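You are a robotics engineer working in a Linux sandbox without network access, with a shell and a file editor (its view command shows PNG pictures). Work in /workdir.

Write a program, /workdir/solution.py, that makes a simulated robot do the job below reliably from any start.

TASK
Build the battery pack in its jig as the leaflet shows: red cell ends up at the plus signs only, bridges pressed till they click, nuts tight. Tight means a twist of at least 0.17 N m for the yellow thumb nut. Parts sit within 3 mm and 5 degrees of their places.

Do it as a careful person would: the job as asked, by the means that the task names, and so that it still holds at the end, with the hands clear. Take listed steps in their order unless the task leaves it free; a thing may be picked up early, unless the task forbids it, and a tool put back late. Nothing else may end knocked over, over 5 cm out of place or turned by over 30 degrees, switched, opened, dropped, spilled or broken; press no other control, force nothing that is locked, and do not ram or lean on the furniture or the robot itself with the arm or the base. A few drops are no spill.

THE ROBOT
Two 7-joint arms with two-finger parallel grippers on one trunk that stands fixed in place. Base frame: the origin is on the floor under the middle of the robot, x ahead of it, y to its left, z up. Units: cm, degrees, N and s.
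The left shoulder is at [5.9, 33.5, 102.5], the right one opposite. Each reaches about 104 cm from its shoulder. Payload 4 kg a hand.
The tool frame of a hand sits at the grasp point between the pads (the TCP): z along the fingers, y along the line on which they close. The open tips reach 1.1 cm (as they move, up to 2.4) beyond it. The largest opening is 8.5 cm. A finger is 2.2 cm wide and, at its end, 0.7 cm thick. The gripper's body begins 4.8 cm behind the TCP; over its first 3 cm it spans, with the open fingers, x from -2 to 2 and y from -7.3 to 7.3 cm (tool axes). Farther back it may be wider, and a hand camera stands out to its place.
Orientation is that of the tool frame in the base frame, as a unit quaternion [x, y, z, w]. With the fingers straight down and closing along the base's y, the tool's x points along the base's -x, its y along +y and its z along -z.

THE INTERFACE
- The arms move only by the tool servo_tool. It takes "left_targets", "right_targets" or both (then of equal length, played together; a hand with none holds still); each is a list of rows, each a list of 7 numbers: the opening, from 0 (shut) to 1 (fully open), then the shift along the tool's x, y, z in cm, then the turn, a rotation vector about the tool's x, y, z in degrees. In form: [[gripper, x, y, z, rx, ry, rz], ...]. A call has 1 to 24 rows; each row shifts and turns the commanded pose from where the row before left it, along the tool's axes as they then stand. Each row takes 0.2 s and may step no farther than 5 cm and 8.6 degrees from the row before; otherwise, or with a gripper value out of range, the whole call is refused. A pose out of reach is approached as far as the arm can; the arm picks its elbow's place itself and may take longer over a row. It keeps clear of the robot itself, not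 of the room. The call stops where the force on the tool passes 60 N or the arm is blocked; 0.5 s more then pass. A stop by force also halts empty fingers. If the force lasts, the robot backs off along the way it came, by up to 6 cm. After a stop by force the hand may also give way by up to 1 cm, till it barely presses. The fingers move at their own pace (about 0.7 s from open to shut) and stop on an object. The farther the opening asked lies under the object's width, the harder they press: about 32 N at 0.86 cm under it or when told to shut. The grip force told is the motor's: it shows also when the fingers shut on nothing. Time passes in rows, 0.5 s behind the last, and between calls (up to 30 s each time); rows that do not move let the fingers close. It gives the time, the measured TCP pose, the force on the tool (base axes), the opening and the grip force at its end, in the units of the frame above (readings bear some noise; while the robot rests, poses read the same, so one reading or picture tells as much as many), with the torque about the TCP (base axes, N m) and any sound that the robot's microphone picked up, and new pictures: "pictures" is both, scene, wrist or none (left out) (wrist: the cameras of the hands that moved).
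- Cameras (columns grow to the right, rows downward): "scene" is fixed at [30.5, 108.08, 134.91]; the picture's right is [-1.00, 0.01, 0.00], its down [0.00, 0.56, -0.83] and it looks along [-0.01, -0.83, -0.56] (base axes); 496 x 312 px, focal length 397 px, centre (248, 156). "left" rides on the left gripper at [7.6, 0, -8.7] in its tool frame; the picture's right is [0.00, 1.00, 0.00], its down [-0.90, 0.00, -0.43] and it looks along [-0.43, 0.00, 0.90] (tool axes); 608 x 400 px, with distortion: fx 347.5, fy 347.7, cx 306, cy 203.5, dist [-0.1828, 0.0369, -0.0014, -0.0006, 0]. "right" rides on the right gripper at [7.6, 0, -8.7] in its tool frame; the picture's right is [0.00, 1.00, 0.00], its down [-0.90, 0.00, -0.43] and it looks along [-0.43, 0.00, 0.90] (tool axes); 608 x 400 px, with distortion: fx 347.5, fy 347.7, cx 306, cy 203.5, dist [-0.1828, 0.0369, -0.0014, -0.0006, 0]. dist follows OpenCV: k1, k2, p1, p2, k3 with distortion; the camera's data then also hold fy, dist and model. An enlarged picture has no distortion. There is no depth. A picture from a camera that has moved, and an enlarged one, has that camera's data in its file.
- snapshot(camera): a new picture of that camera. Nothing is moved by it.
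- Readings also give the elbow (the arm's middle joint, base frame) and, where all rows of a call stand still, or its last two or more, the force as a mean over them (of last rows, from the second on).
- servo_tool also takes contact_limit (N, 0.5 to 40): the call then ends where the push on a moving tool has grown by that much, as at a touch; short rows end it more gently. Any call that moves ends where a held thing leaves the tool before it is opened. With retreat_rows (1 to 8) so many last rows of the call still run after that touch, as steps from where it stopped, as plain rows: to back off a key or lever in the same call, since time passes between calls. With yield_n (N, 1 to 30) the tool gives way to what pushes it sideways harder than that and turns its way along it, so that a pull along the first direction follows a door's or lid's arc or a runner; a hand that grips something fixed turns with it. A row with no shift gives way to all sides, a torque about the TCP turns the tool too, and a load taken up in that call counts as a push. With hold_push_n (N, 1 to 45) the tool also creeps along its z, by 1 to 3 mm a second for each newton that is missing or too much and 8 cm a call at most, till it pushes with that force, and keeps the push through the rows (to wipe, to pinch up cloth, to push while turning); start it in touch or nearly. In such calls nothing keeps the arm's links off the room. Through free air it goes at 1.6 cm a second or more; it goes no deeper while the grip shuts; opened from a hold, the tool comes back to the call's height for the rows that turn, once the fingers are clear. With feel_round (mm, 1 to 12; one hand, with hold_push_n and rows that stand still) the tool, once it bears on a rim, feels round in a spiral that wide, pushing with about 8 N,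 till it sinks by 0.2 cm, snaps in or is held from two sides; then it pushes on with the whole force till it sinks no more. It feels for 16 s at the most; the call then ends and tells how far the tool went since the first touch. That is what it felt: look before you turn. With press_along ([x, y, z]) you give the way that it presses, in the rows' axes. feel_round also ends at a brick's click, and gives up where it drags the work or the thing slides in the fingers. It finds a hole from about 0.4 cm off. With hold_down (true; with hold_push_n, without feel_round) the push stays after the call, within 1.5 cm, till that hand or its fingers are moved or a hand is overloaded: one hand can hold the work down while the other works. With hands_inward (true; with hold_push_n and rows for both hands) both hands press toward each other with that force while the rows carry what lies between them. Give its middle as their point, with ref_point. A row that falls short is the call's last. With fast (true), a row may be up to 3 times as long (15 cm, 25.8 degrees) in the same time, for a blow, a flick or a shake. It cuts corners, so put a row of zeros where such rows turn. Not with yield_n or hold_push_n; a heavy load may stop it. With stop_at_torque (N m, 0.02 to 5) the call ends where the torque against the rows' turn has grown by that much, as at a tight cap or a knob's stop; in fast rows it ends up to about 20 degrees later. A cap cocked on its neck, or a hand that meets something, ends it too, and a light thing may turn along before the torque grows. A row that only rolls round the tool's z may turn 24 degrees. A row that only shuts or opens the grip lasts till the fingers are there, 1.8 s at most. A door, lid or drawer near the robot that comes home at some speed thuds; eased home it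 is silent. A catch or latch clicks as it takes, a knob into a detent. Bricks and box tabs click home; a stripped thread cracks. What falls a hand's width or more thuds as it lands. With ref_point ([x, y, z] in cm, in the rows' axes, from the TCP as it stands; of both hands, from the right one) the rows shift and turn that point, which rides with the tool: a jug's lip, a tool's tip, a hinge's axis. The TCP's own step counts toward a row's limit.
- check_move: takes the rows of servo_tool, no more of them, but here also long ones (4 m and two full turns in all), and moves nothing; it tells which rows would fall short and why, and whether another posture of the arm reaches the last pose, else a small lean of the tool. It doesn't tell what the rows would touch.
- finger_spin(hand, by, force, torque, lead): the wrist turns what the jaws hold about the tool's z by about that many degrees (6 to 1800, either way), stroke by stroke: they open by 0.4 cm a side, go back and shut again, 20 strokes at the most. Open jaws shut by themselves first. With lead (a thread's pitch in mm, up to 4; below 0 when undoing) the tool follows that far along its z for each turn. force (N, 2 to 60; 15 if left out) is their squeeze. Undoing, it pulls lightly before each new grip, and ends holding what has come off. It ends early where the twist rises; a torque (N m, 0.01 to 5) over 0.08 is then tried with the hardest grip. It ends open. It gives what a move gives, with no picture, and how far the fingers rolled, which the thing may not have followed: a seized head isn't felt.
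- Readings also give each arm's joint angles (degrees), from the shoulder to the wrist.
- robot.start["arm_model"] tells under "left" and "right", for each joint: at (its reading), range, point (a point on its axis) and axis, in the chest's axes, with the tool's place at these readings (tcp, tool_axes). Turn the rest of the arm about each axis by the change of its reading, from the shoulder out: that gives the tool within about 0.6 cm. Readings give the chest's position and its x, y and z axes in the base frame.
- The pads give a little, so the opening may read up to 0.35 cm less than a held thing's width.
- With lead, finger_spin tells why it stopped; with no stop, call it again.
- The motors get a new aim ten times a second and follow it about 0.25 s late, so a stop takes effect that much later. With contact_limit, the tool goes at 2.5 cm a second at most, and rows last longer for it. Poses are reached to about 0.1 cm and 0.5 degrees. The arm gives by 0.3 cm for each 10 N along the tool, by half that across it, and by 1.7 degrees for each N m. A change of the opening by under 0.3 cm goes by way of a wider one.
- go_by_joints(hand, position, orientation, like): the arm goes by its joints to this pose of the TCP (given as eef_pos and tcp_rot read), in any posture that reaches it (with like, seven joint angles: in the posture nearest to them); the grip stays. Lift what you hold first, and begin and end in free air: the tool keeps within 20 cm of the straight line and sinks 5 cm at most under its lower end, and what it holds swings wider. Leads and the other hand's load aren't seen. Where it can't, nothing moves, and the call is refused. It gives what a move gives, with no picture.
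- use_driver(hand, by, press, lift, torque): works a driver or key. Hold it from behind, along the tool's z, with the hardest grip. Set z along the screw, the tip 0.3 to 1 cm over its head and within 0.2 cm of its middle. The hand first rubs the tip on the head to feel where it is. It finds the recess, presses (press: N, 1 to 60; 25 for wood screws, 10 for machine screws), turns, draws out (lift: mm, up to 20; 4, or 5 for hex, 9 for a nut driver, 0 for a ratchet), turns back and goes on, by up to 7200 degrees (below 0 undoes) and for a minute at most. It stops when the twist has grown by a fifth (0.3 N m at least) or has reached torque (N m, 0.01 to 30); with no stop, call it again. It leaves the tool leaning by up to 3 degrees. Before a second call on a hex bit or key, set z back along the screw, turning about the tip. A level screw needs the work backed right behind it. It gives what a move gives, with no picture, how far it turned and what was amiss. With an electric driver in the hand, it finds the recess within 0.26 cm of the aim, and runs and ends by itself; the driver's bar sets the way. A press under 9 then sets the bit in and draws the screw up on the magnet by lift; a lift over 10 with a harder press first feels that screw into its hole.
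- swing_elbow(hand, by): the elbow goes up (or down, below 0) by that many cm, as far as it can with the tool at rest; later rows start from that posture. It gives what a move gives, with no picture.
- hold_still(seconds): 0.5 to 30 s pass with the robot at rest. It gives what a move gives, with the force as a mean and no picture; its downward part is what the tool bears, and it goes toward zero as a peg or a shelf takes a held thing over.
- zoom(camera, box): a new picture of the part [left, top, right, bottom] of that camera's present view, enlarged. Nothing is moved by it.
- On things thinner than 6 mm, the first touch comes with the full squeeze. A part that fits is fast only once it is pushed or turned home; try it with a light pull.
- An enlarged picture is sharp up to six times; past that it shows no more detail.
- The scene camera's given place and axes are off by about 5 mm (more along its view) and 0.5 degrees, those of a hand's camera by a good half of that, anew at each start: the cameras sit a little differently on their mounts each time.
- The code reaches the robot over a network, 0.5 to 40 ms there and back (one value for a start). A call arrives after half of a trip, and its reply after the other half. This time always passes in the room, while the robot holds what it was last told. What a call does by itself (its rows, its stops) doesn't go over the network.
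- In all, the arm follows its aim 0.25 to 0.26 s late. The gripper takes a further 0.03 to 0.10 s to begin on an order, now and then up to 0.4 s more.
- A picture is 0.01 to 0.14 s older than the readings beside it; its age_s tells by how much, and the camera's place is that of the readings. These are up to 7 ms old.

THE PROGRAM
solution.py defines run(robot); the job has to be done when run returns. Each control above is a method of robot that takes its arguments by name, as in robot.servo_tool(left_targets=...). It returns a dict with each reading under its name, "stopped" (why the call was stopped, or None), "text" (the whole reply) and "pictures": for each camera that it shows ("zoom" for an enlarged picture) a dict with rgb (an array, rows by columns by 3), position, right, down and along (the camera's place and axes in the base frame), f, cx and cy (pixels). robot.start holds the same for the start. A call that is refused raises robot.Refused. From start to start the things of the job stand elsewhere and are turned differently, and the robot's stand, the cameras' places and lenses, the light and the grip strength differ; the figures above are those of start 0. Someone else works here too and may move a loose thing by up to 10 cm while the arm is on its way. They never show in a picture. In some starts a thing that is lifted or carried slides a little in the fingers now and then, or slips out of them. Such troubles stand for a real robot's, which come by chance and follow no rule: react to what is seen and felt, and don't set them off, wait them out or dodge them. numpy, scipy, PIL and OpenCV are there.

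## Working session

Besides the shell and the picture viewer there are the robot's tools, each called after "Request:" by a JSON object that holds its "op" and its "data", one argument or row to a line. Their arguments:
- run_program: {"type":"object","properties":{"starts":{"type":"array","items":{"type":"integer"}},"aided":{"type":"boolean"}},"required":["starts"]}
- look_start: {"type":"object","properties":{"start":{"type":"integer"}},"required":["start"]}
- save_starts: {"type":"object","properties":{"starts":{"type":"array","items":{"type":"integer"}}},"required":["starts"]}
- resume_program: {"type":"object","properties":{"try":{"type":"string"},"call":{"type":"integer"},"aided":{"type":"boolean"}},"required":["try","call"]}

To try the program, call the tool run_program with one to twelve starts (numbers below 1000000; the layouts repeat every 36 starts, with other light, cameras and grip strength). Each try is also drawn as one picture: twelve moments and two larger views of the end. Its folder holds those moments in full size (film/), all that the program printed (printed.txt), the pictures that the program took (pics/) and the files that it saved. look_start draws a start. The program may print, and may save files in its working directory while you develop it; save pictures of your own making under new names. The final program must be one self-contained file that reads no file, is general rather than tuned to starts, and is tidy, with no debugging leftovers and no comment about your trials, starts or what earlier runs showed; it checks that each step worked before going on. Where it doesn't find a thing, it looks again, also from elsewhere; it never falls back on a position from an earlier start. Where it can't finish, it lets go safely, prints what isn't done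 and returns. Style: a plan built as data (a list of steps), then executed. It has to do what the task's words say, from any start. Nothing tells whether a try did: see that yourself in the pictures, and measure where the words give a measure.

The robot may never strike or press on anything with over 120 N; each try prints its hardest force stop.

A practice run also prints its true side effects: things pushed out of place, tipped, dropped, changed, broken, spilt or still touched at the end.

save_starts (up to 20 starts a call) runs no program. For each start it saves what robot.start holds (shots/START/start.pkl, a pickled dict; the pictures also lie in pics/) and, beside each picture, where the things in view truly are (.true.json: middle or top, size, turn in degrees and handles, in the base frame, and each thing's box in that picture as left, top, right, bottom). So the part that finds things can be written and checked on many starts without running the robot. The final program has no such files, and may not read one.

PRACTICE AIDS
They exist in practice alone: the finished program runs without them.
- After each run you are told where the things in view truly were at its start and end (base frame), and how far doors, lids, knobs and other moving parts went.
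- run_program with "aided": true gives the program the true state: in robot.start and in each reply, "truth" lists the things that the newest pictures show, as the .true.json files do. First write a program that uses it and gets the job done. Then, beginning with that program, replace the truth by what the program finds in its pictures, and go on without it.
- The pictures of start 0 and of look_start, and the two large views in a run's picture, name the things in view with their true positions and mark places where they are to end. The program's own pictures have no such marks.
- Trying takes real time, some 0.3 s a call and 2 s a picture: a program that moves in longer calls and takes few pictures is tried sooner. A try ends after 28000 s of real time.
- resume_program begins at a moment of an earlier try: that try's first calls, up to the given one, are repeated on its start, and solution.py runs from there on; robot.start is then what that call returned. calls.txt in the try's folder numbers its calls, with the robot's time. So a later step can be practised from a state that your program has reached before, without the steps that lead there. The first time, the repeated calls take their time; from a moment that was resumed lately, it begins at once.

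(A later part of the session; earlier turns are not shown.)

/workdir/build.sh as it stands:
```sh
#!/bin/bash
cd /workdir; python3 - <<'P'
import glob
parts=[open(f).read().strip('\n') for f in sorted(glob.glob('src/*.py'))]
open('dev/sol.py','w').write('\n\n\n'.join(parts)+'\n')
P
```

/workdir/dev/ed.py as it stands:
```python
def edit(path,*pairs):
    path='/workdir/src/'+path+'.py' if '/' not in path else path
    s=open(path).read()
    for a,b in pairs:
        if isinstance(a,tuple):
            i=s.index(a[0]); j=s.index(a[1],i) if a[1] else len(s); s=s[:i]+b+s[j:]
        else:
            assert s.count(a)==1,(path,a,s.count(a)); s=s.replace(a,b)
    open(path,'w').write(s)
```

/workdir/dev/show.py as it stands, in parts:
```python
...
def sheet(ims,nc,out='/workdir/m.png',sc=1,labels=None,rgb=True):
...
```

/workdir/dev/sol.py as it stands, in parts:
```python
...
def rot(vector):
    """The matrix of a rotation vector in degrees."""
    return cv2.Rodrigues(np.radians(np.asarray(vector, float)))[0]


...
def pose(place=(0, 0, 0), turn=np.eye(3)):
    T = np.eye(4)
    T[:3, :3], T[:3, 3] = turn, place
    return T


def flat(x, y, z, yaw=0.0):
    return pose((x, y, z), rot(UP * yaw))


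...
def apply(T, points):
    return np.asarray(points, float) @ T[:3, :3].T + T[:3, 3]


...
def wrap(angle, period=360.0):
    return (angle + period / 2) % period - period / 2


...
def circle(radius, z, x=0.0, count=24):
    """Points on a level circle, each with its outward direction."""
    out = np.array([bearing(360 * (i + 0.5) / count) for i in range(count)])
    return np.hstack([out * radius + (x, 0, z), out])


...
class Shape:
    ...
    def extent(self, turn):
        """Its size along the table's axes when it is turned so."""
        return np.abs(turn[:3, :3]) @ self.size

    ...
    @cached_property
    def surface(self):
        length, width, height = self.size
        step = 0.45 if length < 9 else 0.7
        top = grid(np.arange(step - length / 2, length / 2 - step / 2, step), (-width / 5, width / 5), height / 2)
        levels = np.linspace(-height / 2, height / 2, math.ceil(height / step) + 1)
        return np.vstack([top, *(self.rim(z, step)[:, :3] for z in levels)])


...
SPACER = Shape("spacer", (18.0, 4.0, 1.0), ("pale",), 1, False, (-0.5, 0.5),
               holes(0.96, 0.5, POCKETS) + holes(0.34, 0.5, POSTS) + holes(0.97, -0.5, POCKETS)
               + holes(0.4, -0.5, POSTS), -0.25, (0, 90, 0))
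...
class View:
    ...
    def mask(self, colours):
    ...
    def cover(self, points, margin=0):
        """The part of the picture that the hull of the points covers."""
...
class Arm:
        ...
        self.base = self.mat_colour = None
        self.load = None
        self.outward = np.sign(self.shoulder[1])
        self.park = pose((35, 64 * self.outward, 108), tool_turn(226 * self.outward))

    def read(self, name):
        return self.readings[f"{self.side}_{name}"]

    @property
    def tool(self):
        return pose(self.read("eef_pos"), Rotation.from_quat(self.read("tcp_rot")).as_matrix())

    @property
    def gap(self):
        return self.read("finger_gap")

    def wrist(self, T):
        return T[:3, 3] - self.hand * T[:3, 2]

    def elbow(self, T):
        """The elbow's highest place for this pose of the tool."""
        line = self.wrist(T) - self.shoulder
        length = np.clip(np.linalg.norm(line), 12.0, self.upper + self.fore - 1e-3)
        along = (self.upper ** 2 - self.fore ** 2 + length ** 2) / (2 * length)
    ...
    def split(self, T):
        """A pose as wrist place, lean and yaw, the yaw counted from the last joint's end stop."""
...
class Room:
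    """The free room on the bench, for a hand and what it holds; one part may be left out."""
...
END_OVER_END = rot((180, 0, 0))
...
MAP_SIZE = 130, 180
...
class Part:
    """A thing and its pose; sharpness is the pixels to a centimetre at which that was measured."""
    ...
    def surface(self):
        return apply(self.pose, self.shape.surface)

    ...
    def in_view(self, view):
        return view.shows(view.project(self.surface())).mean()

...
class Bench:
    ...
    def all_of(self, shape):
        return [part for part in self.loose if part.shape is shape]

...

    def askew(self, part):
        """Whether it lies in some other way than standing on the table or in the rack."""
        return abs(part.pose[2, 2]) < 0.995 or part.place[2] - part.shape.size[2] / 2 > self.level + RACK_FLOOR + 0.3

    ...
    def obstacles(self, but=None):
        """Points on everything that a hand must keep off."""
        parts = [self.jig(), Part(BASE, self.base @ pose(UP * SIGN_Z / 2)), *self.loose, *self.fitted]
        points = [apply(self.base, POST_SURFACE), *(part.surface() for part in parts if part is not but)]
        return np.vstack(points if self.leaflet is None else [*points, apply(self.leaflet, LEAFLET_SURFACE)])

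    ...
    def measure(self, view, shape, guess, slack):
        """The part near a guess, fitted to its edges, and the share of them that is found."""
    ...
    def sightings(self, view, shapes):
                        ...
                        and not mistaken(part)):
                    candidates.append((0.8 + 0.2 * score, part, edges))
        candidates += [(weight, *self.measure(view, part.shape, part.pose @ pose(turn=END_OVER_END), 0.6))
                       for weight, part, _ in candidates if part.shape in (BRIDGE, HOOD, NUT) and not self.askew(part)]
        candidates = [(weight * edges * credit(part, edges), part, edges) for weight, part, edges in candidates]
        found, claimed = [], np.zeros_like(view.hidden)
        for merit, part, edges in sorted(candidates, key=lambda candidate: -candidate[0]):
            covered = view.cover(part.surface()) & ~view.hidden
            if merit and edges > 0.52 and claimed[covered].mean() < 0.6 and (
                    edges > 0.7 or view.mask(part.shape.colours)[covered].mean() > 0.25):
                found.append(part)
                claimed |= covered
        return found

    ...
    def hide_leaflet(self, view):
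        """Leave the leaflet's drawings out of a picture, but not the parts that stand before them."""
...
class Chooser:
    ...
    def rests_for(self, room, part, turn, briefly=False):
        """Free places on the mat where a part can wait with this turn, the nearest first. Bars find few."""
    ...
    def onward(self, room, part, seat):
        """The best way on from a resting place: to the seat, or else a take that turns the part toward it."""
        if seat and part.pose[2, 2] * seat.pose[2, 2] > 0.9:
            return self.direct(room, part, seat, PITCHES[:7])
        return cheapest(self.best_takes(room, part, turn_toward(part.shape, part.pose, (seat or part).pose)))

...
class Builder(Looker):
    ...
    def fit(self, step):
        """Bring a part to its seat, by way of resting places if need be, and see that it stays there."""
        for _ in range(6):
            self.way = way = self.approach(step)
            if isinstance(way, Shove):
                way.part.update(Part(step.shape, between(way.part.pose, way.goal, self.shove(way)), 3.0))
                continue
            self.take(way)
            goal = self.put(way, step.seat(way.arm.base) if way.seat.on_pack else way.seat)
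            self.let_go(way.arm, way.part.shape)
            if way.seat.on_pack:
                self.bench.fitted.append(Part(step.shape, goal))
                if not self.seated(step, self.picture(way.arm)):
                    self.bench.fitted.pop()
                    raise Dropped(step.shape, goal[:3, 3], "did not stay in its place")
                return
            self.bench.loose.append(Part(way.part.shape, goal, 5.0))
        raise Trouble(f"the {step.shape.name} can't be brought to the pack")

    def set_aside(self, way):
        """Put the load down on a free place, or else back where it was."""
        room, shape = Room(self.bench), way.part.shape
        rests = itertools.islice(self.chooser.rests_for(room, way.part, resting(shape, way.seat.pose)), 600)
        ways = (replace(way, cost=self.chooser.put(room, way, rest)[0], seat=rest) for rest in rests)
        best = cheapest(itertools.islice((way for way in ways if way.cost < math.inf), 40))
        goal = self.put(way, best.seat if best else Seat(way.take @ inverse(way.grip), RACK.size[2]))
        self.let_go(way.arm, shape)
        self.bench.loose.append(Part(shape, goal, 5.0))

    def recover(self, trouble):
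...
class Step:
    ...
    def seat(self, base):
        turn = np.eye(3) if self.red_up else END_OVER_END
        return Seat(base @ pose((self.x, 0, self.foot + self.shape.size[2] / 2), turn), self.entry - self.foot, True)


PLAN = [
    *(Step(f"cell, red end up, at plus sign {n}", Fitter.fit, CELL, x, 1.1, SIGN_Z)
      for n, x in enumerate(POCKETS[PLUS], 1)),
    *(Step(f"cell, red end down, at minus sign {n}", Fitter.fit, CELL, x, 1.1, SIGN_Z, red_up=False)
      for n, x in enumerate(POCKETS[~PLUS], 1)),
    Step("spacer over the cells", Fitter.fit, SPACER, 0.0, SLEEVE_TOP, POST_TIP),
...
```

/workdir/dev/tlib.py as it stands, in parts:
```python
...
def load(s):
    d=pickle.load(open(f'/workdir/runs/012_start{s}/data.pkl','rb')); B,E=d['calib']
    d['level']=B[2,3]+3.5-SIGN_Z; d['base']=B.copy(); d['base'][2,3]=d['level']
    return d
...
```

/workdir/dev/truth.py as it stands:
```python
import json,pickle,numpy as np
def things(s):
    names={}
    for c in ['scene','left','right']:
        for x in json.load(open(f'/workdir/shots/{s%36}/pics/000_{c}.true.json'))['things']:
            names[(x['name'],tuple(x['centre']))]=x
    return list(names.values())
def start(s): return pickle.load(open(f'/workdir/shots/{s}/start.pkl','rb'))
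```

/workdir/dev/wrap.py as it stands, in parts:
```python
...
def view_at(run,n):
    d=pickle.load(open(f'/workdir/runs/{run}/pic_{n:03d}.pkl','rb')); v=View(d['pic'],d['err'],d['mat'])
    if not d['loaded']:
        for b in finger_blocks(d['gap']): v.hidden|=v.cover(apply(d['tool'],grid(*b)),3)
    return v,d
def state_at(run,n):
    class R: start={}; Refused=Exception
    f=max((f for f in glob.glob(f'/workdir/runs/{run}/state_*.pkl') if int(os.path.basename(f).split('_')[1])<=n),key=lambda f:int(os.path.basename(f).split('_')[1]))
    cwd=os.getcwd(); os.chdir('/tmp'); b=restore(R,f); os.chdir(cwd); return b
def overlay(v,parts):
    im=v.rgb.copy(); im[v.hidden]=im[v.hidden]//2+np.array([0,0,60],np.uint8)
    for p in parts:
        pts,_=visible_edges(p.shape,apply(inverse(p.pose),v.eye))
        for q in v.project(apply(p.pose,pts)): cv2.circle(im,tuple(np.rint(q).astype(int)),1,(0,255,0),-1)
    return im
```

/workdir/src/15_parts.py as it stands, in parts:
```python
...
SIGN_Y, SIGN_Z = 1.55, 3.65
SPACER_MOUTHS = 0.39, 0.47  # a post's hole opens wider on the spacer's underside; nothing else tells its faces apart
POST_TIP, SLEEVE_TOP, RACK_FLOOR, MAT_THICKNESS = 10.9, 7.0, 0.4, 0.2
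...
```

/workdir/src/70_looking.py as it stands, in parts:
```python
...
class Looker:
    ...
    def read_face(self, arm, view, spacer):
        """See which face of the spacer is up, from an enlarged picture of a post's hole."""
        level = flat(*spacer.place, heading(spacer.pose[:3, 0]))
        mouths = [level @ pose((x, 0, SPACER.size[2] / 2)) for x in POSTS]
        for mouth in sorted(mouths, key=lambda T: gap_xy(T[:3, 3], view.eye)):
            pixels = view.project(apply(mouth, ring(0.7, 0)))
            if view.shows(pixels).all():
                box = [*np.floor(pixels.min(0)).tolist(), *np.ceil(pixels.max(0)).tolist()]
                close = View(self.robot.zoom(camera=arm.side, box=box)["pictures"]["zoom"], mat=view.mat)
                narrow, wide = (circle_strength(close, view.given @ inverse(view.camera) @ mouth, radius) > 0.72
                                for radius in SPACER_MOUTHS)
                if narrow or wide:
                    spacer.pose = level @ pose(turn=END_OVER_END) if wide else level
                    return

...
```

```bash
cd /workdir; for s in 241 242 244 247; do echo == $s; grep -E "FACE|TOOK|TROUBLE|AFTER DROP|LOAD (stay|full)|LETGO|heard" runs/049_start$s/log.txt | head -44 | cut -c1-170; done
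```

```text
== 241
[49 86s]    FACE true 0 scale 22 inc 3 [0.91, 0.9, 0.9, 0.9, 0.49, 0.47, 0.45, 0.42, 0.39, 0.38, 0.37] lie
[53 90s]    FACE true 0 scale 22 inc 3 [0.92, 0.9, 0.9, 0.9, 0.49, 0.45, 0.44, 0.41, 0.4, 0.38, 0.36] lie
[57 94s]    FACE true 0 scale 30 inc 4 [0.91, 0.89, 0.91, 0.9, 0.5, 0.46, 0.43, 0.41, 0.4, 0.39, 0.37] lie
[61 100s]    TOOK spacer zz -1.00 -> [ 58.   -10.    74.67] zz -1.00
[64 106s]    LOAD stay spacer pitch 0 fit [-0.   -0.04  0.01] turn 0.0 e 0.95 true [0.02 0.03 0.03] 1
[64 106s]    LOAD full spacer pitch 0 fit [-0.01 -0.04  0.02] turn 0.1 e 0.95 true [0.02 0.03 0.03] 1
[71 113s]    LETGO [('acer', [58.0, -10.0, 74.7], -180.0, 0)]
[75 120s]    FACE true 0 scale 20 inc 5 [0.94, 0.89, 0.9, 0.89, 0.51, 0.49, 0.46, 0.44, 0.42, 0.4, 0.4] lie
[79 124s]    FACE true 0 scale 18 inc 46 [0.92, 0.75, 0.88, 0.87, 0.53, 0.43, 0.39, 0.36, 0.34, 0.33, 0.32] lie
[83 130s]    TOOK spacer zz -1.00 -> [56.   -8.   83.17] zz 0.00
[87 138s]    LOAD stay spacer pitch 38 fit [-0.   -0.04  0.04] turn -0.0 e 0.78 true [-0.05 -0.03 -0.02] 90
[87 138s]    LOAD full spacer pitch 38 fit [ 0.03 -0.04  0.04] turn 0.4 e 0.78 true [-0.05 -0.03 -0.02] 90
[94 145s]    LETGO [('acer', [56.0, -8.0, 83.2], 60.0, 90)]
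[117 183s]    FACE true 0 scale 22 inc 2 [0.92, 0.89, 0.89, 0.88, 0.5, 0.45, 0.44, 0.42, 0.4, 0.39, 0.37] 
[121 187s]    FACE true 0 scale 30 inc 3 [0.91, 0.89, 0.88, 0.88, 0.5, 0.46, 0.44, 0.42, 0.4, 0.39, 0.39] 
[125 192s]    TOOK spacer zz 1.00 -> [68.61  4.28 81.67] zz 1.00
[128 197s]    LOAD stay spacer pitch 0 fit [-0.   -0.04 -0.03] turn 0.0 e 0.84 true [-0.02 -0.06  0.06] 0
[128 197s]    LOAD full spacer pitch 0 fit [-0.06 -0.04  0.05] turn 0.4 e 0.90 true [-0.02 -0.06  0.06] 0
[135 207s]    LETGO [('acer', [68.5, 4.2, 81.7], -135.0, 0)]
== 242
[63 100s]    FACE true 0 scale 23 inc 5 [0.9, 0.91, 0.92, 0.91, 0.49, 0.46, 0.44, 0.42, 0.4, 0.38, 0.38] lie
[67 106s]    FACE true 0 scale 23 inc 4 [0.91, 0.9, 0.92, 0.91, 0.48, 0.46, 0.44, 0.42, 0.4, 0.38, 0.37] lie
[71 110s]    FACE true 0 scale 19 inc 53 [0.78, 0.78, 0.86, 0.85, 0.54, 0.47, 0.43, 0.41, 0.4, 0.38, 0.38] lie
[75 116s]    TOOK spacer zz -1.00 -> [ 62.   -16.    74.74] zz -1.00
[79 123s]    LOAD stay spacer pitch 0 fit [ 0.   -0.01  0.02] turn 0.0 e 0.95 true [ 0.08 -0.04 -0.05] 0
[79 123s]    LOAD full spacer pitch 0 fit [-0.03 -0.01  0.04] turn -0.2 e 0.97 true [ 0.08 -0.04 -0.05] 0
[86 130s]    LETGO [('acer', [61.9, -16.1, 74.7], -105.0, 0)]
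[92 145s]    FACE true 0 scale 21 inc 3 [0.93, 0.9, 0.9, 0.9, 0.54, 0.51, 0.49, 0.46, 0.46, 0.44, 0.43] lie
[96 149s]    FACE true 0 scale 18 inc 46 [0.9, 0.78, 0.9, 0.88, 0.51, 0.43, 0.39, 0.36, 0.34, 0.33, 0.32] lie
[100 154s]    TOOK spacer zz -1.00 -> [ 60.   -16.    83.24] zz 0.00
[104 162s]    LOAD stay spacer pitch 38 fit [ 0.   -0.06 -0.02] turn -0.0 e 0.74 true [ 0.09 -0.01 -0.04] 90
[104 162s]    LOAD full spacer pitch 38 fit [-0.   -0.06 -0.03] turn -0.1 e 0.74 true [ 0.09 -0.01 -0.04] 90
[111 169s]    LETGO [('acer', [60.0, -16.1, 83.2], 150.0, 90)]
[123 196s]    TOOK spacer zz 0.00 -> [ 62.   -18.    74.74] zz 1.00
[127 204s]    LOAD stay spacer pitch 61 fit [-0.    0.04  0.08] turn 0.0 e 0.89 true [-0.05 -0.03  0.19] 179
[127 204s]    LOAD full spacer pitch 61 fit [0.07 0.04 0.18] turn -0.2 e 0.92 true [-0.05 -0.03  0.19] 179
[134 211s]    LETGO [('acer', [61.9, -18.1, 74.7], -90.0, 180)]
[138 216s]    FACE true 180 scale 23 inc 5 [0.91, 0.82, 0.81, 0.76, 0.78, 0.9, 0.62, 0.46, 0.43, 0.41, 0.41] 
[142 219s]    FACE true 180 scale 19 inc 53 [0.69, 0.68, 0.71, 0.81, 0.85, 0.92, 0.82, 0.48, 0.42, 0.39, 0.36] 
[146 227s]    FACE true 180 scale 21 inc 4 [0.89, 0.82, 0.79, 0.77, 0.76, 0.9, 0.65, 0.49, 0.47, 0.44, 0.43] 
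[150 232s]    FACE true 180 scale 23 inc 4 [0.9, 0.83, 0.82, 0.75, 0.83, 0.89, 0.73, 0.47, 0.42, 0.41, 0.4] 
[154 240s]    FACE true 180 scale 21 inc 5 [0.9, 0.81, 0.81, 0.77, 0.79, 0.9, 0.69, 0.48, 0.47, 0.45, 0.44] 
[158 244s]    FACE true 180 scale 23 inc 5 [0.91, 0.82, 0.81, 0.76, 0.78, 0.89, 0.62, 0.46, 0.42, 0.4, 0.4] 
[162 248s]    FACE true 180 scale 19 inc 53 [0.7, 0.68, 0.72, 0.8, 0.86, 0.92, 0.77, 0.49, 0.42, 0.4, 0.37] 
[166 256s]    FACE true 180 scale 21 inc 5 [0.91, 0.81, 0.8, 0.77, 0.82, 0.9, 0.71, 0.49, 0.46, 0.44, 0.43] 
[170 261s]    FACE true 180 scale 23 inc 4 [0.92, 0.82, 0.8, 0.76, 0.79, 0.89, 0.65, 0.46, 0.43, 0.41, 0.4] 
[174 265s]    FACE true 180 scale 19 inc 53 [0.69, 0.68, 0.71, 0.79, 0.85, 0.92, 0.83, 0.49, 0.43, 0.39, 0.39] 
[178 272s]    FACE true 180 scale 21 inc 5 [0.9, 0.8, 0.81, 0.77, 0.84, 0.9, 0.69, 0.48, 0.47, 0.45, 0.43] 
[178 272s] TROUBLE the spacer is never where it was seen
[184 278s]    FACE true 180 scale 23 inc 5 [0.9, 0.84, 0.81, 0.76, 0.74, 0.89, 0.61, 0.47, 0.44, 0.41, 0.4] 
[188 282s]    FACE true 180 scale 31 inc 5 [0.91, 0.82, 0.82, 0.75, 0.77, 0.88, 0.6, 0.49, 0.46, 0.43, 0.42] 
[192 287s]    TOOK spacer zz 1.00 -> [50.44 -3.46 81.74] zz 1.00
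[196 296s]    LOAD stay spacer pitch 0 fit [-0.   -0.01 -0.06] turn 0.0 e 0.86 true [ 0.12 -0.02 -0.06] 180
[196 296s]    LOAD full spacer pitch 0 fit [ 0.01 -0.01 -0.08] turn 0.0 e 0.85 true [ 0.12 -0.02 -0.06] 180
[203 305s]    LETGO [('acer', [50.5, -3.5, 81.7], 90.0, 180)]
== 244
[48 81s]    FACE true 0 scale 17 inc 39 [0.91, 0.81, 0.91, 0.88, 0.54, 0.45, 0.41, 0.39, 0.38, 0.36, 0.35] lie
[63 105s] TROUBLE no hand can get at the spacer
[70 115s]    FACE true 0 scale 17 inc 39 [0.89, 0.81, 0.9, 0.87, 0.53, 0.46, 0.42, 0.39, 0.38, 0.37, 0.36] lie
[85 140s] TROUBLE no hand can get at the spacer
[91 147s]    FACE true 0 scale 17 inc 39 [0.9, 0.81, 0.9, 0.88, 0.55, 0.46, 0.42, 0.4, 0.38, 0.36, 0.36] lie
[106 172s] TROUBLE no hand can get at the spacer
[112 180s]    FACE true 0 scale 17 inc 39 [0.89, 0.8, 0.9, 0.86, 0.53, 0.45, 0.41, 0.4, 0.38, 0.37, 0.35] lie
[127 204s] TROUBLE no hand can get at the spacer
[133 212s]    FACE true 0 scale 17 inc 39 [0.89, 0.81, 0.91, 0.88, 0.55, 0.47, 0.42, 0.4, 0.38, 0.37, 0.36] lie
[148 236s] TROUBLE no hand can get at the spacer
[154 244s]    FACE true 0 scale 17 inc 39 [0.89, 0.81, 0.91, 0.89, 0.53, 0.44, 0.43, 0.39, 0.37, 0.37, 0.35] lie
[169 269s] TROUBLE no hand can get at the spacer
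[175 277s]    FACE true 0 scale 17 inc 39 [0.9, 0.8, 0.91, 0.89, 0.53, 0.45, 0.43, 0.4, 0.38, 0.37, 0.36] lie
[190 300s] TROUBLE no hand can get at the spacer
[196 308s]    FACE true 0 scale 17 inc 39 [0.9, 0.82, 0.91, 0.88, 0.51, 0.45, 0.42, 0.4, 0.39, 0.36, 0.36] lie
[211 332s] TROUBLE no hand can get at the spacer
[217 340s]    FACE true 0 scale 17 inc 39 [0.9, 0.81, 0.91, 0.87, 0.52, 0.46, 0.42, 0.39, 0.38, 0.37, 0.36] lie
[232 364s] TROUBLE no hand can get at the spacer
[238 372s]    FACE true 0 scale 17 inc 40 [0.9, 0.81, 0.91, 0.88, 0.54, 0.45, 0.42, 0.39, 0.39, 0.36, 0.35] lie
== 247
[51 96s]    FACE true 0 scale 22 inc 1 [0.9, 0.9, 0.93, 0.92, 0.48, 0.44, 0.41, 0.39, 0.37, 0.35, 0.34] lie
[57 111s]    FACE true 0 scale 20 inc 2 [0.91, 0.89, 0.92, 0.92, 0.5, 0.47, 0.44, 0.42, 0.41, 0.38, 0.37] lie
[61 116s]    FACE true 0 scale 18 inc 43 [0.9, 0.79, 0.92, 0.9, 0.5, 0.42, 0.38, 0.35, 0.33, 0.32, 0.31] lie
[65 122s]    TOOK spacer zz -1.00 -> [52.   12.   83.23] zz 0.00
[67 127s] TROUBLE the left hand fell short: out of reach
[74 141s]    LOAD stay spacer pitch 38 fit [-0.    0.01  0.04] turn 0.0 e 0.77 true [ 0.02 -0.03 -0.05] 90
[74 141s]    LOAD full spacer pitch 38 fit [ 0.09  0.01 -0.  ] turn -0.2 e 0.82 true [ 0.02 -0.03 -0.05] 90
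[81 148s]    LETGO [('acer', [52.0, 8.0, 83.2], 30.0, 90)]
[84 160s] TROUBLE the left hand fell short: out of reach
[109 200s]    FACE true 180 scale 23 inc 2 [0.89, 0.8, 0.81, 0.76, 0.88, 0.92, 0.83, 0.46, 0.42, 0.39, 0.39] 
[113 205s]    FACE true 180 scale 23 inc 0 [0.9, 0.81, 0.82, 0.75, 0.87, 0.93, 0.71, 0.46, 0.41, 0.39, 0.38] 
[117 208s]    FACE true 180 scale 23 inc 1 [0.89, 0.82, 0.82, 0.75, 0.78, 0.93, 0.76, 0.46, 0.42, 0.39, 0.38] 
[121 213s]    FACE true 180 scale 23 inc 1 [0.89, 0.81, 0.82, 0.75, 0.82, 0.93, 0.67, 0.45, 0.42, 0.4, 0.38] 
[125 216s]    FACE true 180 scale 23 inc 0 [0.9, 0.81, 0.82, 0.75, 0.86, 0.92, 0.79, 0.46, 0.43, 0.4, 0.38] 
[129 221s]    FACE true 180 scale 23 inc 1 [0.88, 0.81, 0.82, 0.75, 0.83, 0.93, 0.7, 0.47, 0.41, 0.4, 0.39] 
[133 224s]    FACE true 180 scale 23 inc 0 [0.91, 0.8, 0.82, 0.76, 0.88, 0.92, 0.81, 0.45, 0.42, 0.39, 0.39] 
[133 224s] TROUBLE the spacer is never where it was seen
[139 231s]    FACE true 180 scale 23 inc 1 [0.89, 0.8, 0.82, 0.77, 0.87, 0.93, 0.74, 0.46, 0.41, 0.4, 0.38] 
[143 234s]    FACE true 180 scale 31 inc 1 [0.87, 0.81, 0.82, 0.75, 0.83, 0.93, 0.7, 0.46, 0.41, 0.4, 0.38] 
[147 238s]    FACE true 180 scale 23 inc 1 [0.91, 0.8, 0.81, 0.75, 0.86, 0.92, 0.84, 0.46, 0.41, 0.4, 0.38] 
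[151 242s]    FACE true 180 scale 23 inc 1 [0.9, 0.82, 0.81, 0.75, 0.88, 0.92, 0.83, 0.45, 0.4, 0.39, 0.37] 
[155 246s]    FACE true 180 scale 31 inc 1 [0.87, 0.8, 0.81, 0.75, 0.81, 0.93, 0.79, 0.46, 0.42, 0.39, 0.38] 
[159 252s]    TOOK spacer zz -1.00 -> [ 58.   -14.    74.73] zz -1.00
[162 258s]    LOAD stay spacer pitch 0 fit [ 0.    0.02 -0.09] turn -0.0 e 0.79 true [ 0.09  0.05 -0.03] 179
[162 258s]    LOAD full spacer pitch 0 fit [-0.08  0.05 -0.01] turn 0.9 e 0.84 true [ 0.09  0.05 -0.03] 179
[169 265s]    LETGO [('acer', [58.0, -14.2, 74.7], -150.0, 180)]
[173 272s]    FACE true 180 scale 20 inc 2 [0.92, 0.81, 0.8, 0.77, 0.82, 0.92, 0.71, 0.46, 0.41, 0.4, 0.38] 
[177 277s]    FACE true 180 scale 23 inc 1 [0.9, 0.82, 0.82, 0.76, 0.81, 0.93, 0.75, 0.46, 0.42, 0.41, 0.38] 
[181 283s]    FACE true 180 scale 20 inc 2 [0.93, 0.82, 0.8, 0.77, 0.86, 0.92, 0.76, 0.48, 0.42, 0.43, 0.4] 
[185 287s]    FACE true 180 scale 18 inc 43 [0.83, 0.68, 0.71, 0.77, 0.88, 0.92, 0.74, 0.46, 0.4, 0.37, 0.35] 
[189 293s]    TOOK spacer zz -1.00 -> [ 56.   -16.    83.23] zz 0.00
[193 301s]    LOAD stay spacer pitch 38 fit [0.   0.06 0.07] turn 0.0 e 0.61 true [ 0.01  0.05 -0.04] 90
[193 301s]    LOAD full spacer pitch 38 fit [ 0.21  0.03 -0.04] turn -0.4 e 0.67 true [ 0.01  0.05 -0.04] 90
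[200 308s]    LETGO [('acer', [56.0, -15.9, 83.2], -60.0, 90)]
[211 330s]    TOOK spacer zz 0.00 -> [ 54.   -16.    74.73] zz 1.00
[215 338s]    LOAD stay spacer pitch 57 fit [-0.    0.05  0.07] turn -0.0 e 0.91 true [-0.05  0.06 -0.02] 1
[215 338s]    LOAD full spacer pitch 57 fit [0.05 0.05 0.12] turn 0.1 e 0.92 true [-0.05  0.06 -0.02] 1
[222 345s]    LETGO [('acer', [54.1, -16.1, 74.7], 120.0, 0)]
[227 352s]    FACE true 0 scale 22 inc 2 [0.9, 0.9, 0.92, 0.91, 0.5, 0.46, 0.45, 0.44, 0.41, 0.39, 0.38] 
[231 356s]    FACE true 0 scale 29 inc 1 [0.89, 0.89, 0.92, 0.91, 0.5, 0.47, 0.45, 0.44, 0.41, 0.39, 0.39] 
[235 361s]    TOOK spacer zz 1.00 -> [65.04  0.71 81.73] zz 1.00
[238 367s]    LOAD stay spacer pitch 1 fit [ 0.   -0.05 -0.06] turn 0.0 e 0.79 true [-0.03 -0.02  0.02] 1
[238 367s]    LOAD full spacer pitch 1 fit [-0.11 -0.04  0.03] turn -0.2 e 0.93 true [-0.03 -0.02  0.02] 1
[245 377s]    LETGO [('acer', [65.1, 0.8, 81.7], -135.0, 0)]
```

```bash
cd /workdir && sed -i 's/SPACER_MOUTHS = 0.39, 0.47/SPACER_MOUTHS = 0.37, 0.45/' src/15_parts.py && sed -i 's/mouth, radius) > 0.72/mouth, radius) > 0.7/' src/70_looking.py && ./build.sh; awk -F'[][ ]' '$2>=92 && $2<=117' runs/049_start241/log.txt | cut -c1-200; echo; awk -F'[][ ]' '$2>=64 && $2<=100' runs/049_start247/log.txt | cut -c1-420
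```

```text
[92 144s] let_go l servo_ 2  [57.61, -5.17, 87.23] F [0.4, -0.2, 0.1] M [0.01, 0.01, -0.05] g 5.13 0.0 
[94 145s]  snapshot left pic 27
[94 145s]    LETGO [('acer', [56.0, -8.0, 83.2], 60.0, 90)]
[95 151s] approach>travel l servo_ 24  [52.97, -6.68, 100.57] F [-1.0, 0.1, 0.1] M [0.02, 0.02, -0.01] g 5.35 0.1 
[96 155s] approach>travel l servo_ 16  [52.84, -12.23, 88.69] F [-0.9, 0.0, -0.7] M [0.0, -0.02, 0.0] g 5.35 0.0 
[98 156s] approach>follow_part>look_at snapshot left pic 28
[99 160s] approach>stock>hunt>tour>view_at>travel l servo_ 13  [59.43, -10.79, 98.91] F [-0.2, 1.3, 0.7] M [-0.02, 0.02, 0.01] g 8.52 0.1 
[101 161s] approach>stock>hunt>tour>view_at snapshot left pic 29
[102 166s] approach>stock>hunt>examine>views_round>view_at>travel l servo_ 15  [45.23, -2.95, 89.5] F [0.0, 0.2, 0.8] M [-0.01, -0.03, -0.02] g 8.52 0.1 
[104 166s] approach>stock>hunt>examine>views_round>view_at snapshot left pic 30
[105 170s] approach>stock>hunt>examine>views_round>view_at>travel l servo_ 12  [48.88, -3.96, 89.51] F [0.0, 0.1, 0.4] M [-0.01, -0.01, 0.0] g 8.52 0.1 
[107 170s] approach>stock>hunt>examine>views_round>view_at snapshot left pic 31
[108 173s] approach>stock>hunt>examine>views_round>view_at>travel l servo_ 10  [50.92, -1.19, 89.46] F [-1.0, 0.0, -0.6] M [0.02, 0.0, 0.03] g 8.52 0.1 
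[110 174s] approach>stock>hunt>examine>views_round>view_at snapshot left pic 32
[111 177s] approach>stock>hunt>examine>views_round>view_at>travel l servo_ 12  [48.82, 2.06, 89.47] F [0.1, 0.2, 0.9] M [0.0, 0.02, 0.0] g 8.52 0.1 
[113 178s] approach>stock>hunt>examine>views_round>view_at snapshot left pic 33
[114 182s] approach>travel l servo_ 13  [55.22, -9.35, 82.36] F [0.5, -0.5, 0.3] M [0.0, 0.0, 0.01] g 5.32 0.0 
[116 183s] approach>follow_part>look_at snapshot left pic 34
[117 183s] approach>follow_part>look_at>read_face zoom left pic 35
[117 183s]    FACE true 0 scale 22 inc 2 [0.92, 0.89, 0.89, 0.88, 0.5, 0.45, 0.44, 0.42, 0.4, 0.39, 0.37] 

[64 120s] take>grip l servo_ 1  [48.06, 11.64, 76.84] F [0.4, 0.4, -0.6] M [0.01, 0.02, -0.01] g 4.01 41.4 
[65 122s] take l servo_ 3  [48.07, 11.54, 79.22] F [0.2, -0.1, -0.3] M [0.01, -0.04, -0.02] g 4.01 41.7 
[65 122s]    TOOK spacer zz -1.00 -> [52.   12.   83.23] zz 0.00
[66 126s] put>travel l servo_ 24  [52.85, 10.28, 96.92] F [0.2, 0.3, -0.2] M [0.01, -0.05, 0.02] g 4.01 41.5 left hand out of reach, approached as far as the arm can: row 19 (row 19: joint 6 at its end (1 is at the shoulder); short by 0.7 cm and 3.0 degrees)
[67 127s] put>travel l servo_ 2  [52.73, 9.95, 94.0] F [-0.1, -0.8, -0.1] M [-0.04, 0.03, -0.03] g 4.01 41.9 
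[67 127s] PRINT Trouble: the left hand fell short: out of reach.
[67 127s] TROUBLE the left hand fell short: out of reach
[68 128s] recover l servo_ 3  [52.73, 9.97, 96.59] F [1.3, -0.3, -0.5] M [0.0, 0.0, 0.01] g 4.01 41.3 
[69 129s] recover>unwind l servo_ 3  [52.66, 9.96, 97.36] F [-0.4, -0.6, -0.2] M [0.01, 0.02, 0.03] g 4.01 41.2 left hand out of reach, approached as far as the arm can: row 1 (row 1: joint 6 at its end (1 is at the shoulder); short by 3.0 cm and 1.0 degrees)
[70 134s] recover>unwind>by_joints l go_by_ 0 {'position': [35.0, 64.0, 108.0], 'orientation': [0.9205048534524404, 0.39073112848927377, 0.0, 0.0], 'like': [-46, 16, 0, 80, 0, 84, 0]} [34.96, 64.04, 108.02] F [0.1, 0.0, 0.1] M [0.01, -0.02, -0.02] g 4.01 41.2 
[71 139s] recover>set_aside>put>travel l servo_ 24  [49.1, 12.16, 89.88] F [0.1, 0.3, -0.1] M [-0.02, 0.05, -0.01] g 4.01 41.0 
[72 140s] recover>set_aside>put>travel l servo_ 4  [50.13, 6.85, 88.14] F [1.0, 0.2, -1.0] M [0.03, -0.03, 0.01] g 4.01 41.5 
[74 141s] recover>set_aside>put>check_grip snapshot left pic 20
[74 141s]    LOAD stay spacer pitch 38 fit [-0.    0.01  0.04] turn 0.0 e 0.77 true [ 0.02 -0.03 -0.05] 90
[74 141s]    LOAD slid spacer pitch 38 fit [-0.    0.01  0.05] turn 0.0 e 0.78 true [ 0.02 -0.03 -0.05] 90
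[74 141s]    LOAD full spacer pitch 38 fit [ 0.09  0.01 -0.  ] turn -0.2 e 0.82 true [ 0.02 -0.03 -0.05] 90
[75 143s] recover>set_aside>put l servo_ 3 {'contact_limit': 4} [50.28, 6.99, 86.98] F [0.4, -0.5, -0.3] M [0.0, 0.0, -0.01] g 4.01 41.5 
[76 144s] recover>set_aside>put l servo_ 2 {'contact_limit': 4} [50.12, 6.99, 86.56] F [0.3, -0.4, -0.8] M [0.02, 0.0, -0.01] g 4.01 41.5 
[77 145s] recover>set_aside>put l servo_ 10 {'contact_limit': 4} [50.16, 6.97, 85.77] F [-0.5, 0.3, 0.7] M [0.06, 0.0, -0.02] g 4.01 41.9 stopped in row 6 (left hand): the force on the tool changed by as much as was asked; the commanded pose now lies on the row's line, as far along as the tool got
[78 146s] recover>set_aside>let_go>grip l servo_ 1  [50.21, 7.07, 85.76] F [-0.4, 0.2, -0.2] M [-0.04, 0.04, -0.02] g 5.09 0.1 
[79 147s] recover>set_aside>let_go l servo_ 2  [49.03, 6.33, 87.29] F [0.3, 0.4, 0.6] M [-0.01, -0.02, 0.0] g 5.09 0.1 
[81 148s] recover>set_aside snapshot left pic 21
[81 148s]    LETGO [('acer', [52.0, 8.0, 83.2], 30.0, 90)]
[82 151s] approach>travel>keep_posture l swing_ 0 {'by': 30} [49.0, 6.3, 87.27] F [-1.4, 0.4, -0.1] M [0.02, -0.02, -0.01] g 5.09 0.0 left hand out of reach, approached as far as the arm can: row 1
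[83 156s] approach>travel l servo_ 24  [51.98, 9.46, 99.6] F [1.0, 0.4, 0.4] M [0.07, 0.01, 0.0] g 5.33 0.0 
[84 160s] approach>travel l servo_ 16  [53.62, 11.01, 104.43] F [-1.1, 0.6, 0.4] M [0.01, -0.01, 0.0] g 5.33 0.1 left hand out of reach, approached as far as the arm can: row 7 (row 7: joint 6 at its end (1 is at the shoulder); short by 0.9 cm and 5.0 degrees)
[84 160s] PRINT Trouble: the left hand fell short: out of reach.
[84 160s] TROUBLE the left hand fell short: out of reach
[85 161s] recover>unwind l servo_ 1  [53.61, 11.06, 104.9] F [0.3, -0.2, -0.7] M [0.02, -0.02, -0.02] g 5.33 0.0 left hand out of reach, approached as far as the arm can: row 1 (row 1: joint 6 at its end (1 is at the shoulder); short by 3.1 cm and 1.0 degrees)
[86 164s] recover>unwind>by_joints l go_by_ 0 {'position': [35.0, 64.0, 108.0], 'orientation': [0.9205048534524404, 0.39073112848927377, 0.0, 0.0], 'like': [-46, 16, 0, 80, 0, 84, 0]} [34.96, 64.01, 108.0] F [0.5, 0.0, 0.4] M [0.02, -0.01, 0.03] g 5.33 0.0 
[87 171s] approach>travel l servo_ 24  [54.85, 16.0, 88.73] F [1.0, 0.0, 1.0] M [0.04, 0.02, -0.01] g 5.33 0.0 
[88 172s] approach>travel l servo_ 3  [56.67, 12.84, 87.87] F [0.3, 1.2, 0.4] M [0.02, 0.02, -0.02] g 5.33 0.1 left hand out of reach, approached as far as the arm can: row 2 (row 2: joint 6 at its end (1 is at the shoulder); short by 0.6 cm and 2.0 degrees)
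[90 173s] approach>follow_part>look_at snapshot left pic 22
[91 178s] approach>stock>hunt>tour>view_at>travel l servo_ 18  [58.88, 4.24, 97.9] F [0.2, 0.1, -0.4] M [0.0, -0.01, 0.02] g 8.54 0.2 
[93 179s] approach>stock>hunt>tour>view_at snapshot left pic 23
[94 183s] approach>stock>hunt>examine>views_round>view_at>travel l servo_ 16  [43.67, 2.33, 89.61] F [0.0, 0.7, 0.3] M [0.02, 0.0, 0.01] g 8.54 0.0 
[96 184s] approach>stock>hunt>examine>views_round>view_at snapshot left pic 24
[97 187s] approach>stock>hunt>examine>views_round>view_at>travel l servo_ 12  [47.1, 1.42, 89.62] F [-0.4, -0.2, -0.9] M [0.01, -0.01, 0.02] g 8.54 0.0 
[99 188s] approach>stock>hunt>examine>views_round>view_at snapshot left pic 25
[100 191s] approach>stock>hunt>examine>views_round>view_at>travel l servo_ 10  [49.11, 4.34, 89.79] F [0.2, -0.9, 0.0] M [0.01, -0.03, 0.02] g 8.54 0.1 
```

```bash
cd /workdir && cat > /tmp/s.py <<'E'
import sys; sys.path.insert(0,'/workdir/dev')
from wrap import *; from show import sheet
L=[('049_start241',94),('049_start241',98),('049_start241',101),('049_start247',81),('049_start247',90),('049_start247',93)]
ims=[]
for r,n in L:
    v,d=view_at(r,n); ims.append(v.rgb); print(r,n,[(t['centre'],t['yaw'],t['tilt']) for t in d['truth'] if 'spacer' in t['name']])
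sheet(ims,3,labels=L,sc=0.8)
E
python /tmp/s.py; grep -c thud runs/049*/log.txt
```

```text
049_start241 94 [([56.0, -8.0, 83.2], 60.0, 90)]
049_start241 98 [([56.0, -8.0, 83.2], 60.0, 90)]
049_start241 101 [([56.0, -8.0, 83.2], 60.0, 90)]
049_start247 81 [([52.0, 8.0, 83.2], 30.0, 90)]
049_start247 90 [([52.0, 8.0, 83.2], 30.0, 90)]
049_start247 93 [([43.2, 3.0, 74.7], -150.0, 180)]
runs/049_start241/log.txt:0
runs/049_start242/log.txt:0
runs/049_start244/log.txt:0
runs/049_start247/log.txt:0
```

View /workdir/m.png

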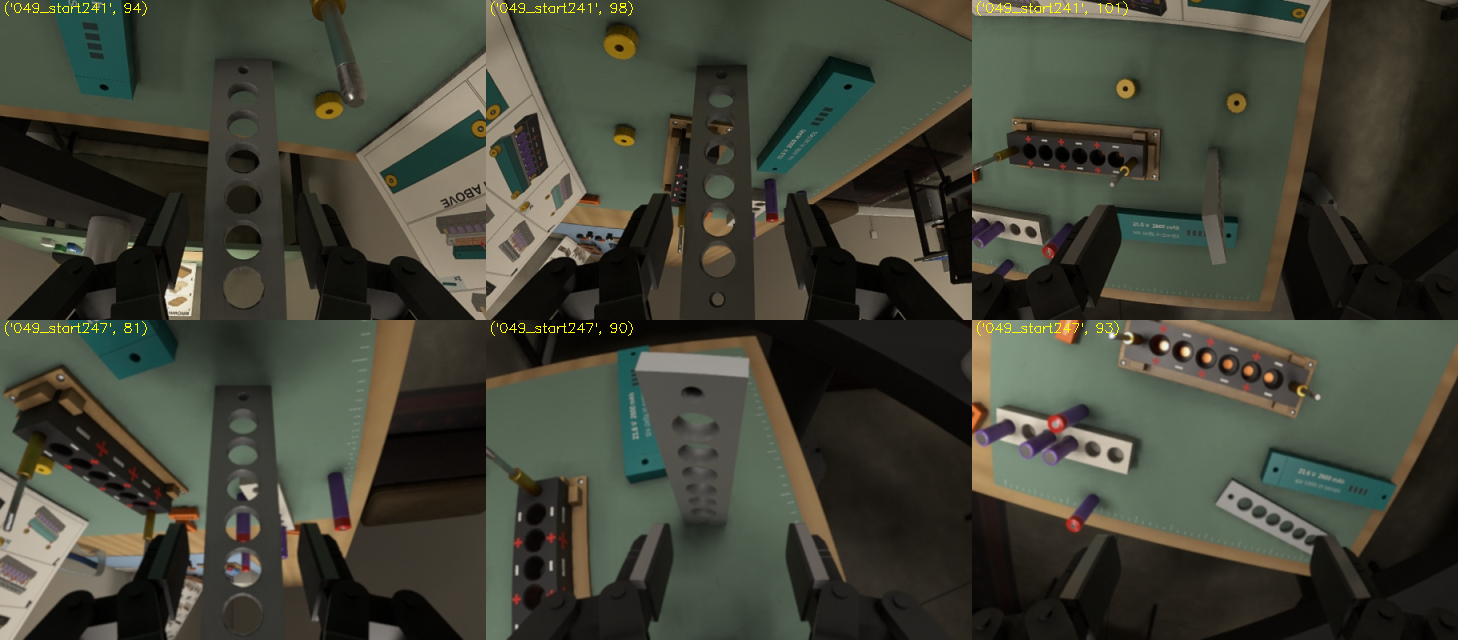

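```bash
cd /workdir && cat > /tmp/s.py <<'E'
import sys; sys.path.insert(0,'/workdir/dev')
from wrap import *; from show import sheet
L=[('049_start241',94),('049_start241',98),('049_start247',81),('049_start247',90)]
for r in ('049_start242','049_start247'):
    for f in sorted(glob.glob(f'runs/{r}/pic_*.pkl')):
        n=int(f[-7:-4]); d=pickle.load(open(f,'rb'))
        if not d['loaded'] and any('spacer' in t['name'] and t['tilt']==90 for t in d['truth']) and (r,n) not in L: L.append((r,n))
ims=[]
for r,n in L:
    v,d=view_at(r,n); b=state_at(r,n).bench; t=[t for t in d['truth'] if 'spacer' in t['name']][0]
    best=None
    for yaw in range(0,360,30):
        T=flat(*t['centre'][:2],b.level+9,yaw)@pose(turn=rot(SPACER.side))
        if abs(wrap(yaw-t['yaw'],90))>1: continue
        p,e=b.measure(v,SPACER,T,0.6)
        if best is None or e>best[1]: best=p,e
    p,e=best; cov=v.cover(p.surface())&~v.hidden
    b.hide_leaflet(v)
    print(r,n,'edges %.2f'%e,'in view %.2f'%p.in_view(v),'pale %.2f'%v.mask(('pale',))[cov].mean(),'hsv',np.median(v.hsv[cov],0),(p.place-t['centre']),'hidden share %.2f'%v.hidden[cov].mean())
    ims.append(overlay(v,[p]))
sheet(ims,3,labels=L,sc=0.8)
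E
python /tmp/s.py
```

```text
049_start241 94 edges 0.77 in view 0.76 pale 0.00 hsv [125.85   0.07   0.71] [-0.08 -0.08 -0.03] hidden share 0.00
049_start241 98 edges 0.71 in view 0.88 pale 0.01 hsv [77.5   0.12  0.59] [ 0.2   0.28 -0.03] hidden share 0.00
049_start247 81 edges 0.83 in view 0.76 pale 0.04 hsv [139.53   0.08   0.56] [0.07 0.04 0.03] hidden share 0.00
049_start247 90 edges 0.46 in view 1.00 pale 0.15 hsv [154.69   0.06   0.83] [-0.   -0.01  0.03] hidden share 0.00
049_start242 111 edges 0.77 in view 0.61 pale 0.16 hsv [175.36   0.09   0.92] [ 0.   -0.01  0.04] hidden share 0.14
049_start242 116 edges 0.76 in view 0.83 pale 0.01 hsv [106.91   0.08   0.62] [-0.16  0.13  0.04] hidden share 0.00
049_start242 119 edges 0.78 in view 0.68 pale 0.02 hsv [110.92   0.09   0.57] [-0.16  0.12  0.04] hidden share 0.00
049_start247 200 edges 0.62 in view 0.51 pale 0.23 hsv [166.18   0.08   0.83] [ 0.15 -0.17  0.03] hidden share 0.59
049_start247 204 edges 0.87 in view 0.83 pale 0.00 hsv [96.78  0.09  0.59] [-0.01  0.02  0.03] hidden share 0.00
049_start247 207 edges 0.86 in view 0.69 pale 0.00 hsv [103.71   0.09   0.52] [-0.01 -0.01  0.03] hidden share 0.00
```

View /workdir/m.png

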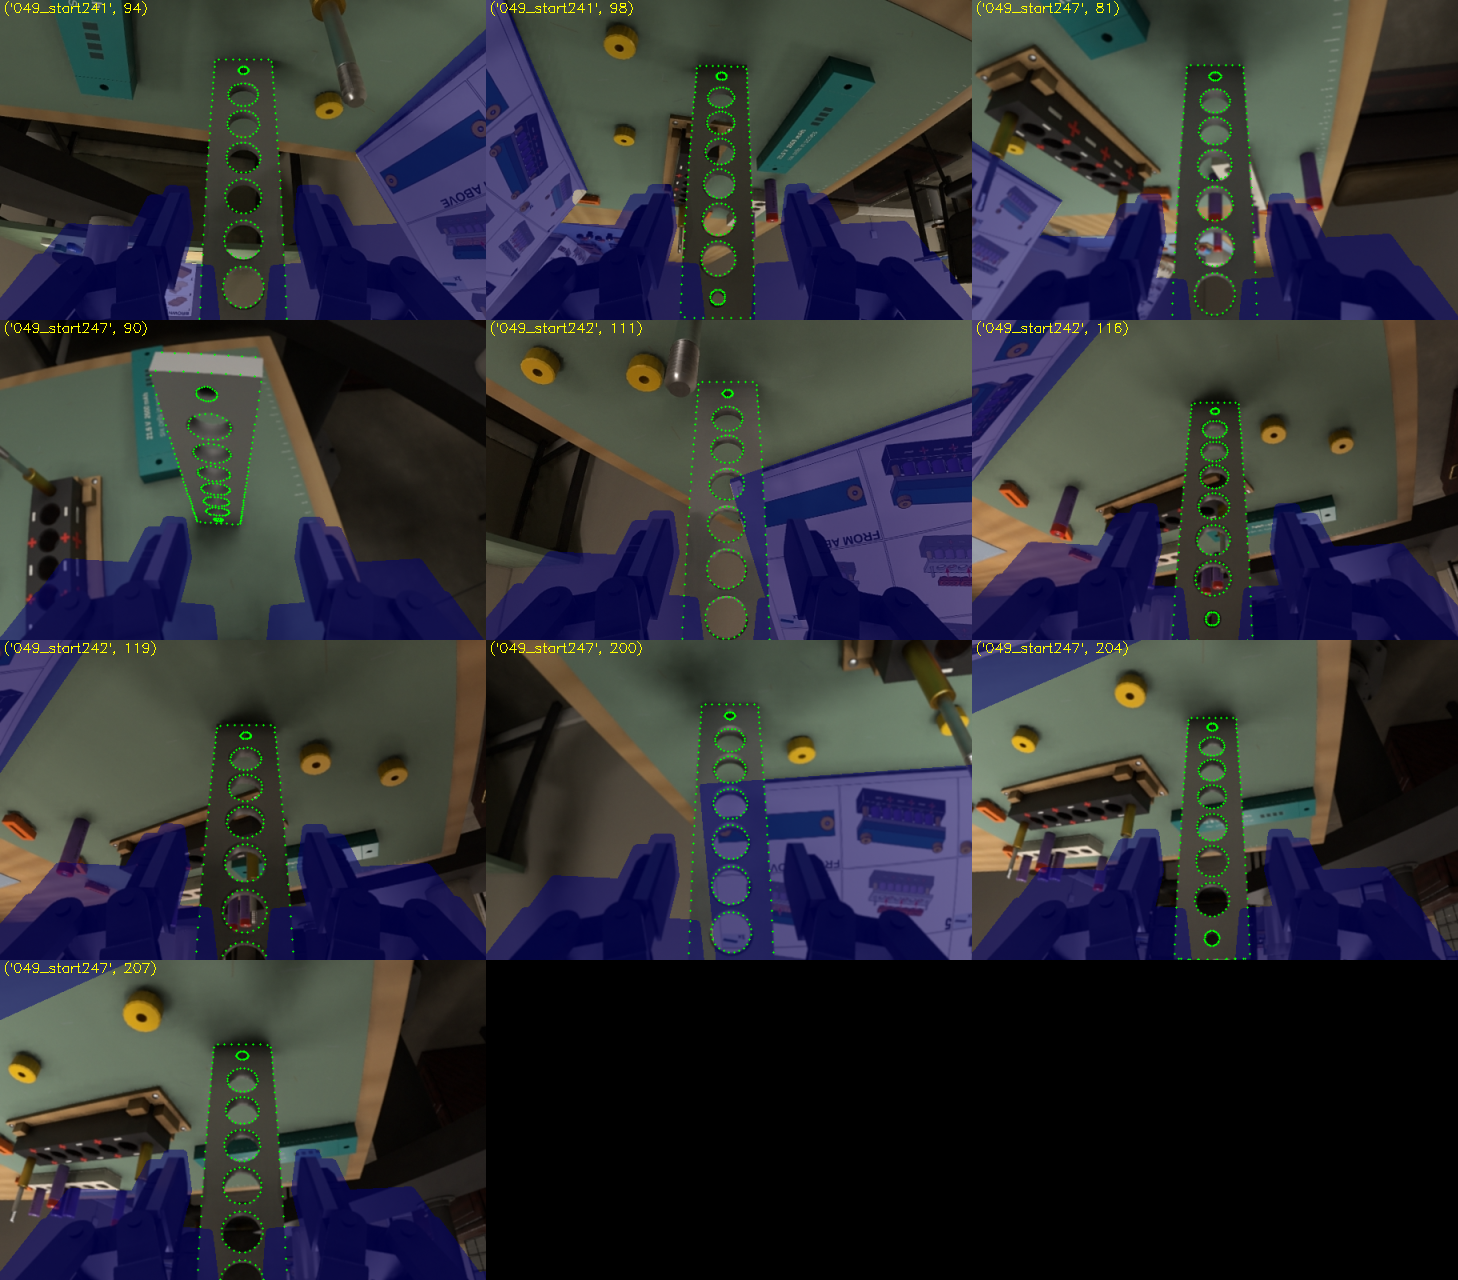

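```bash
cd /workdir && python - <<'E'
import sys; sys.path.insert(0,'dev')
from ed import edit
edit('50_bench',("""    def surface(self):
        return apply(self.pose, self.shape.surface)
""","""    @property
    def on_end(self):
        \"\"\"Whether it is a bar that stands on its end, where its faces are in shade.\"\"\"
        return self.shape.extent(self.pose)[2] > 16

    def surface(self):
        return apply(self.pose, self.shape.surface)
"""),
("""            if merit and edges > 0.52 and claimed[covered].mean() < 0.6 and (
                    edges > 0.7 or view.mask(part.shape.colours)[covered].mean() > 0.25):
""","""            coloured = covered.any() and view.mask(part.shape.colours)[covered].mean() > 0.25
            if merit and edges > (0.4 if part.on_end else 0.52 if coloured else 0.7) and claimed[covered].mean() < 0.6:
"""))
edit('80_building',("""            self.bench.loose.append(Part(way.part.shape, goal, 5.0))
""","""            self.bench.note_rest(way.part.shape, goal)
"""),("""        self.bench.loose.append(Part(shape, goal, 5.0))
""","""        self.bench.note_rest(shape, goal)
"""))
edit('50_bench',("""    def askew(self, part):""",'''    def note_rest(self, shape, T):
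        """Note a part that a hand has put down; no picture places a bar on end as well as the hand did."""
        self.loose.append(Part(shape, T, 30.0 if Part(shape, T).on_end else 5.0))

    def askew(self, part):'''))
E
./build.sh; cat > /tmp/s.py <<'E'
import sys; sys.path.insert(0,'/workdir/dev')
from wrap import *; from show import sheet
ims=[]
for run,n,place in (('044_start237',None,(54,20)),('049_start244',45,None)):
    n=n or int(glob.glob(f'/workdir/runs/{run}/state_*_step6.pkl')[0].split('state_')[1].split('_')[0])
    f=state_at(run,n); b,c=f.bench,f.chooser; p=b.all_of(SPACER)[0]; seat=PLAN[6].seat(b.base)
    p.pose=p.pose@pose(turn=END_OVER_END)
    if place: p.pose=flat(*place,b.level+.5,30)@pose(turn=END_OVER_END)
    room=Room(b,p); c.tight=False
    im=np.dstack([b.mat_seen.reshape(MAP_SIZE)*90]*3).astype(np.uint8); im=cv2.resize(im,None,fx=6,fy=6,interpolation=0)
    def px(q): return (int((q[1]+90)*6+3),int(q[0]*6+3))
    for q in b.obstacles(): cv2.circle(im,px(q),1,(255,80,80),-1)
    rests=list(itertools.islice(c.rests_for(room,p,END_OVER_END,True),2000)); print(run,'rests',len(rests))
    good=[r for r in rests[:400] if c.onward(room,Part(SPACER,r.pose),seat)]; print('onward',len(good))
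    for r in rests: cv2.circle(im,px(r.pose[:3,3]),2,(0,255,0) if any(r is g for g in good) else (255,255,0),-1)
    for a in f.arms: cv2.circle(im,px(a.shoulder),6,(0,255,255),-1)
    ims.append(im[:650,250:850])
sheet(ims,2)
E
python /tmp/s.py
```

```text
Traceback (most recent call last):
  File "/tmp/s.py", line 6, in <module>
    f=state_at(run,n); b,c=f.bench,f.chooser; p=b.all_of(SPACER)[0]; seat=PLAN[6].seat(b.base)
                                                ~~~~~~~~~~~~~~~~^^^
IndexError: list index out of range
```

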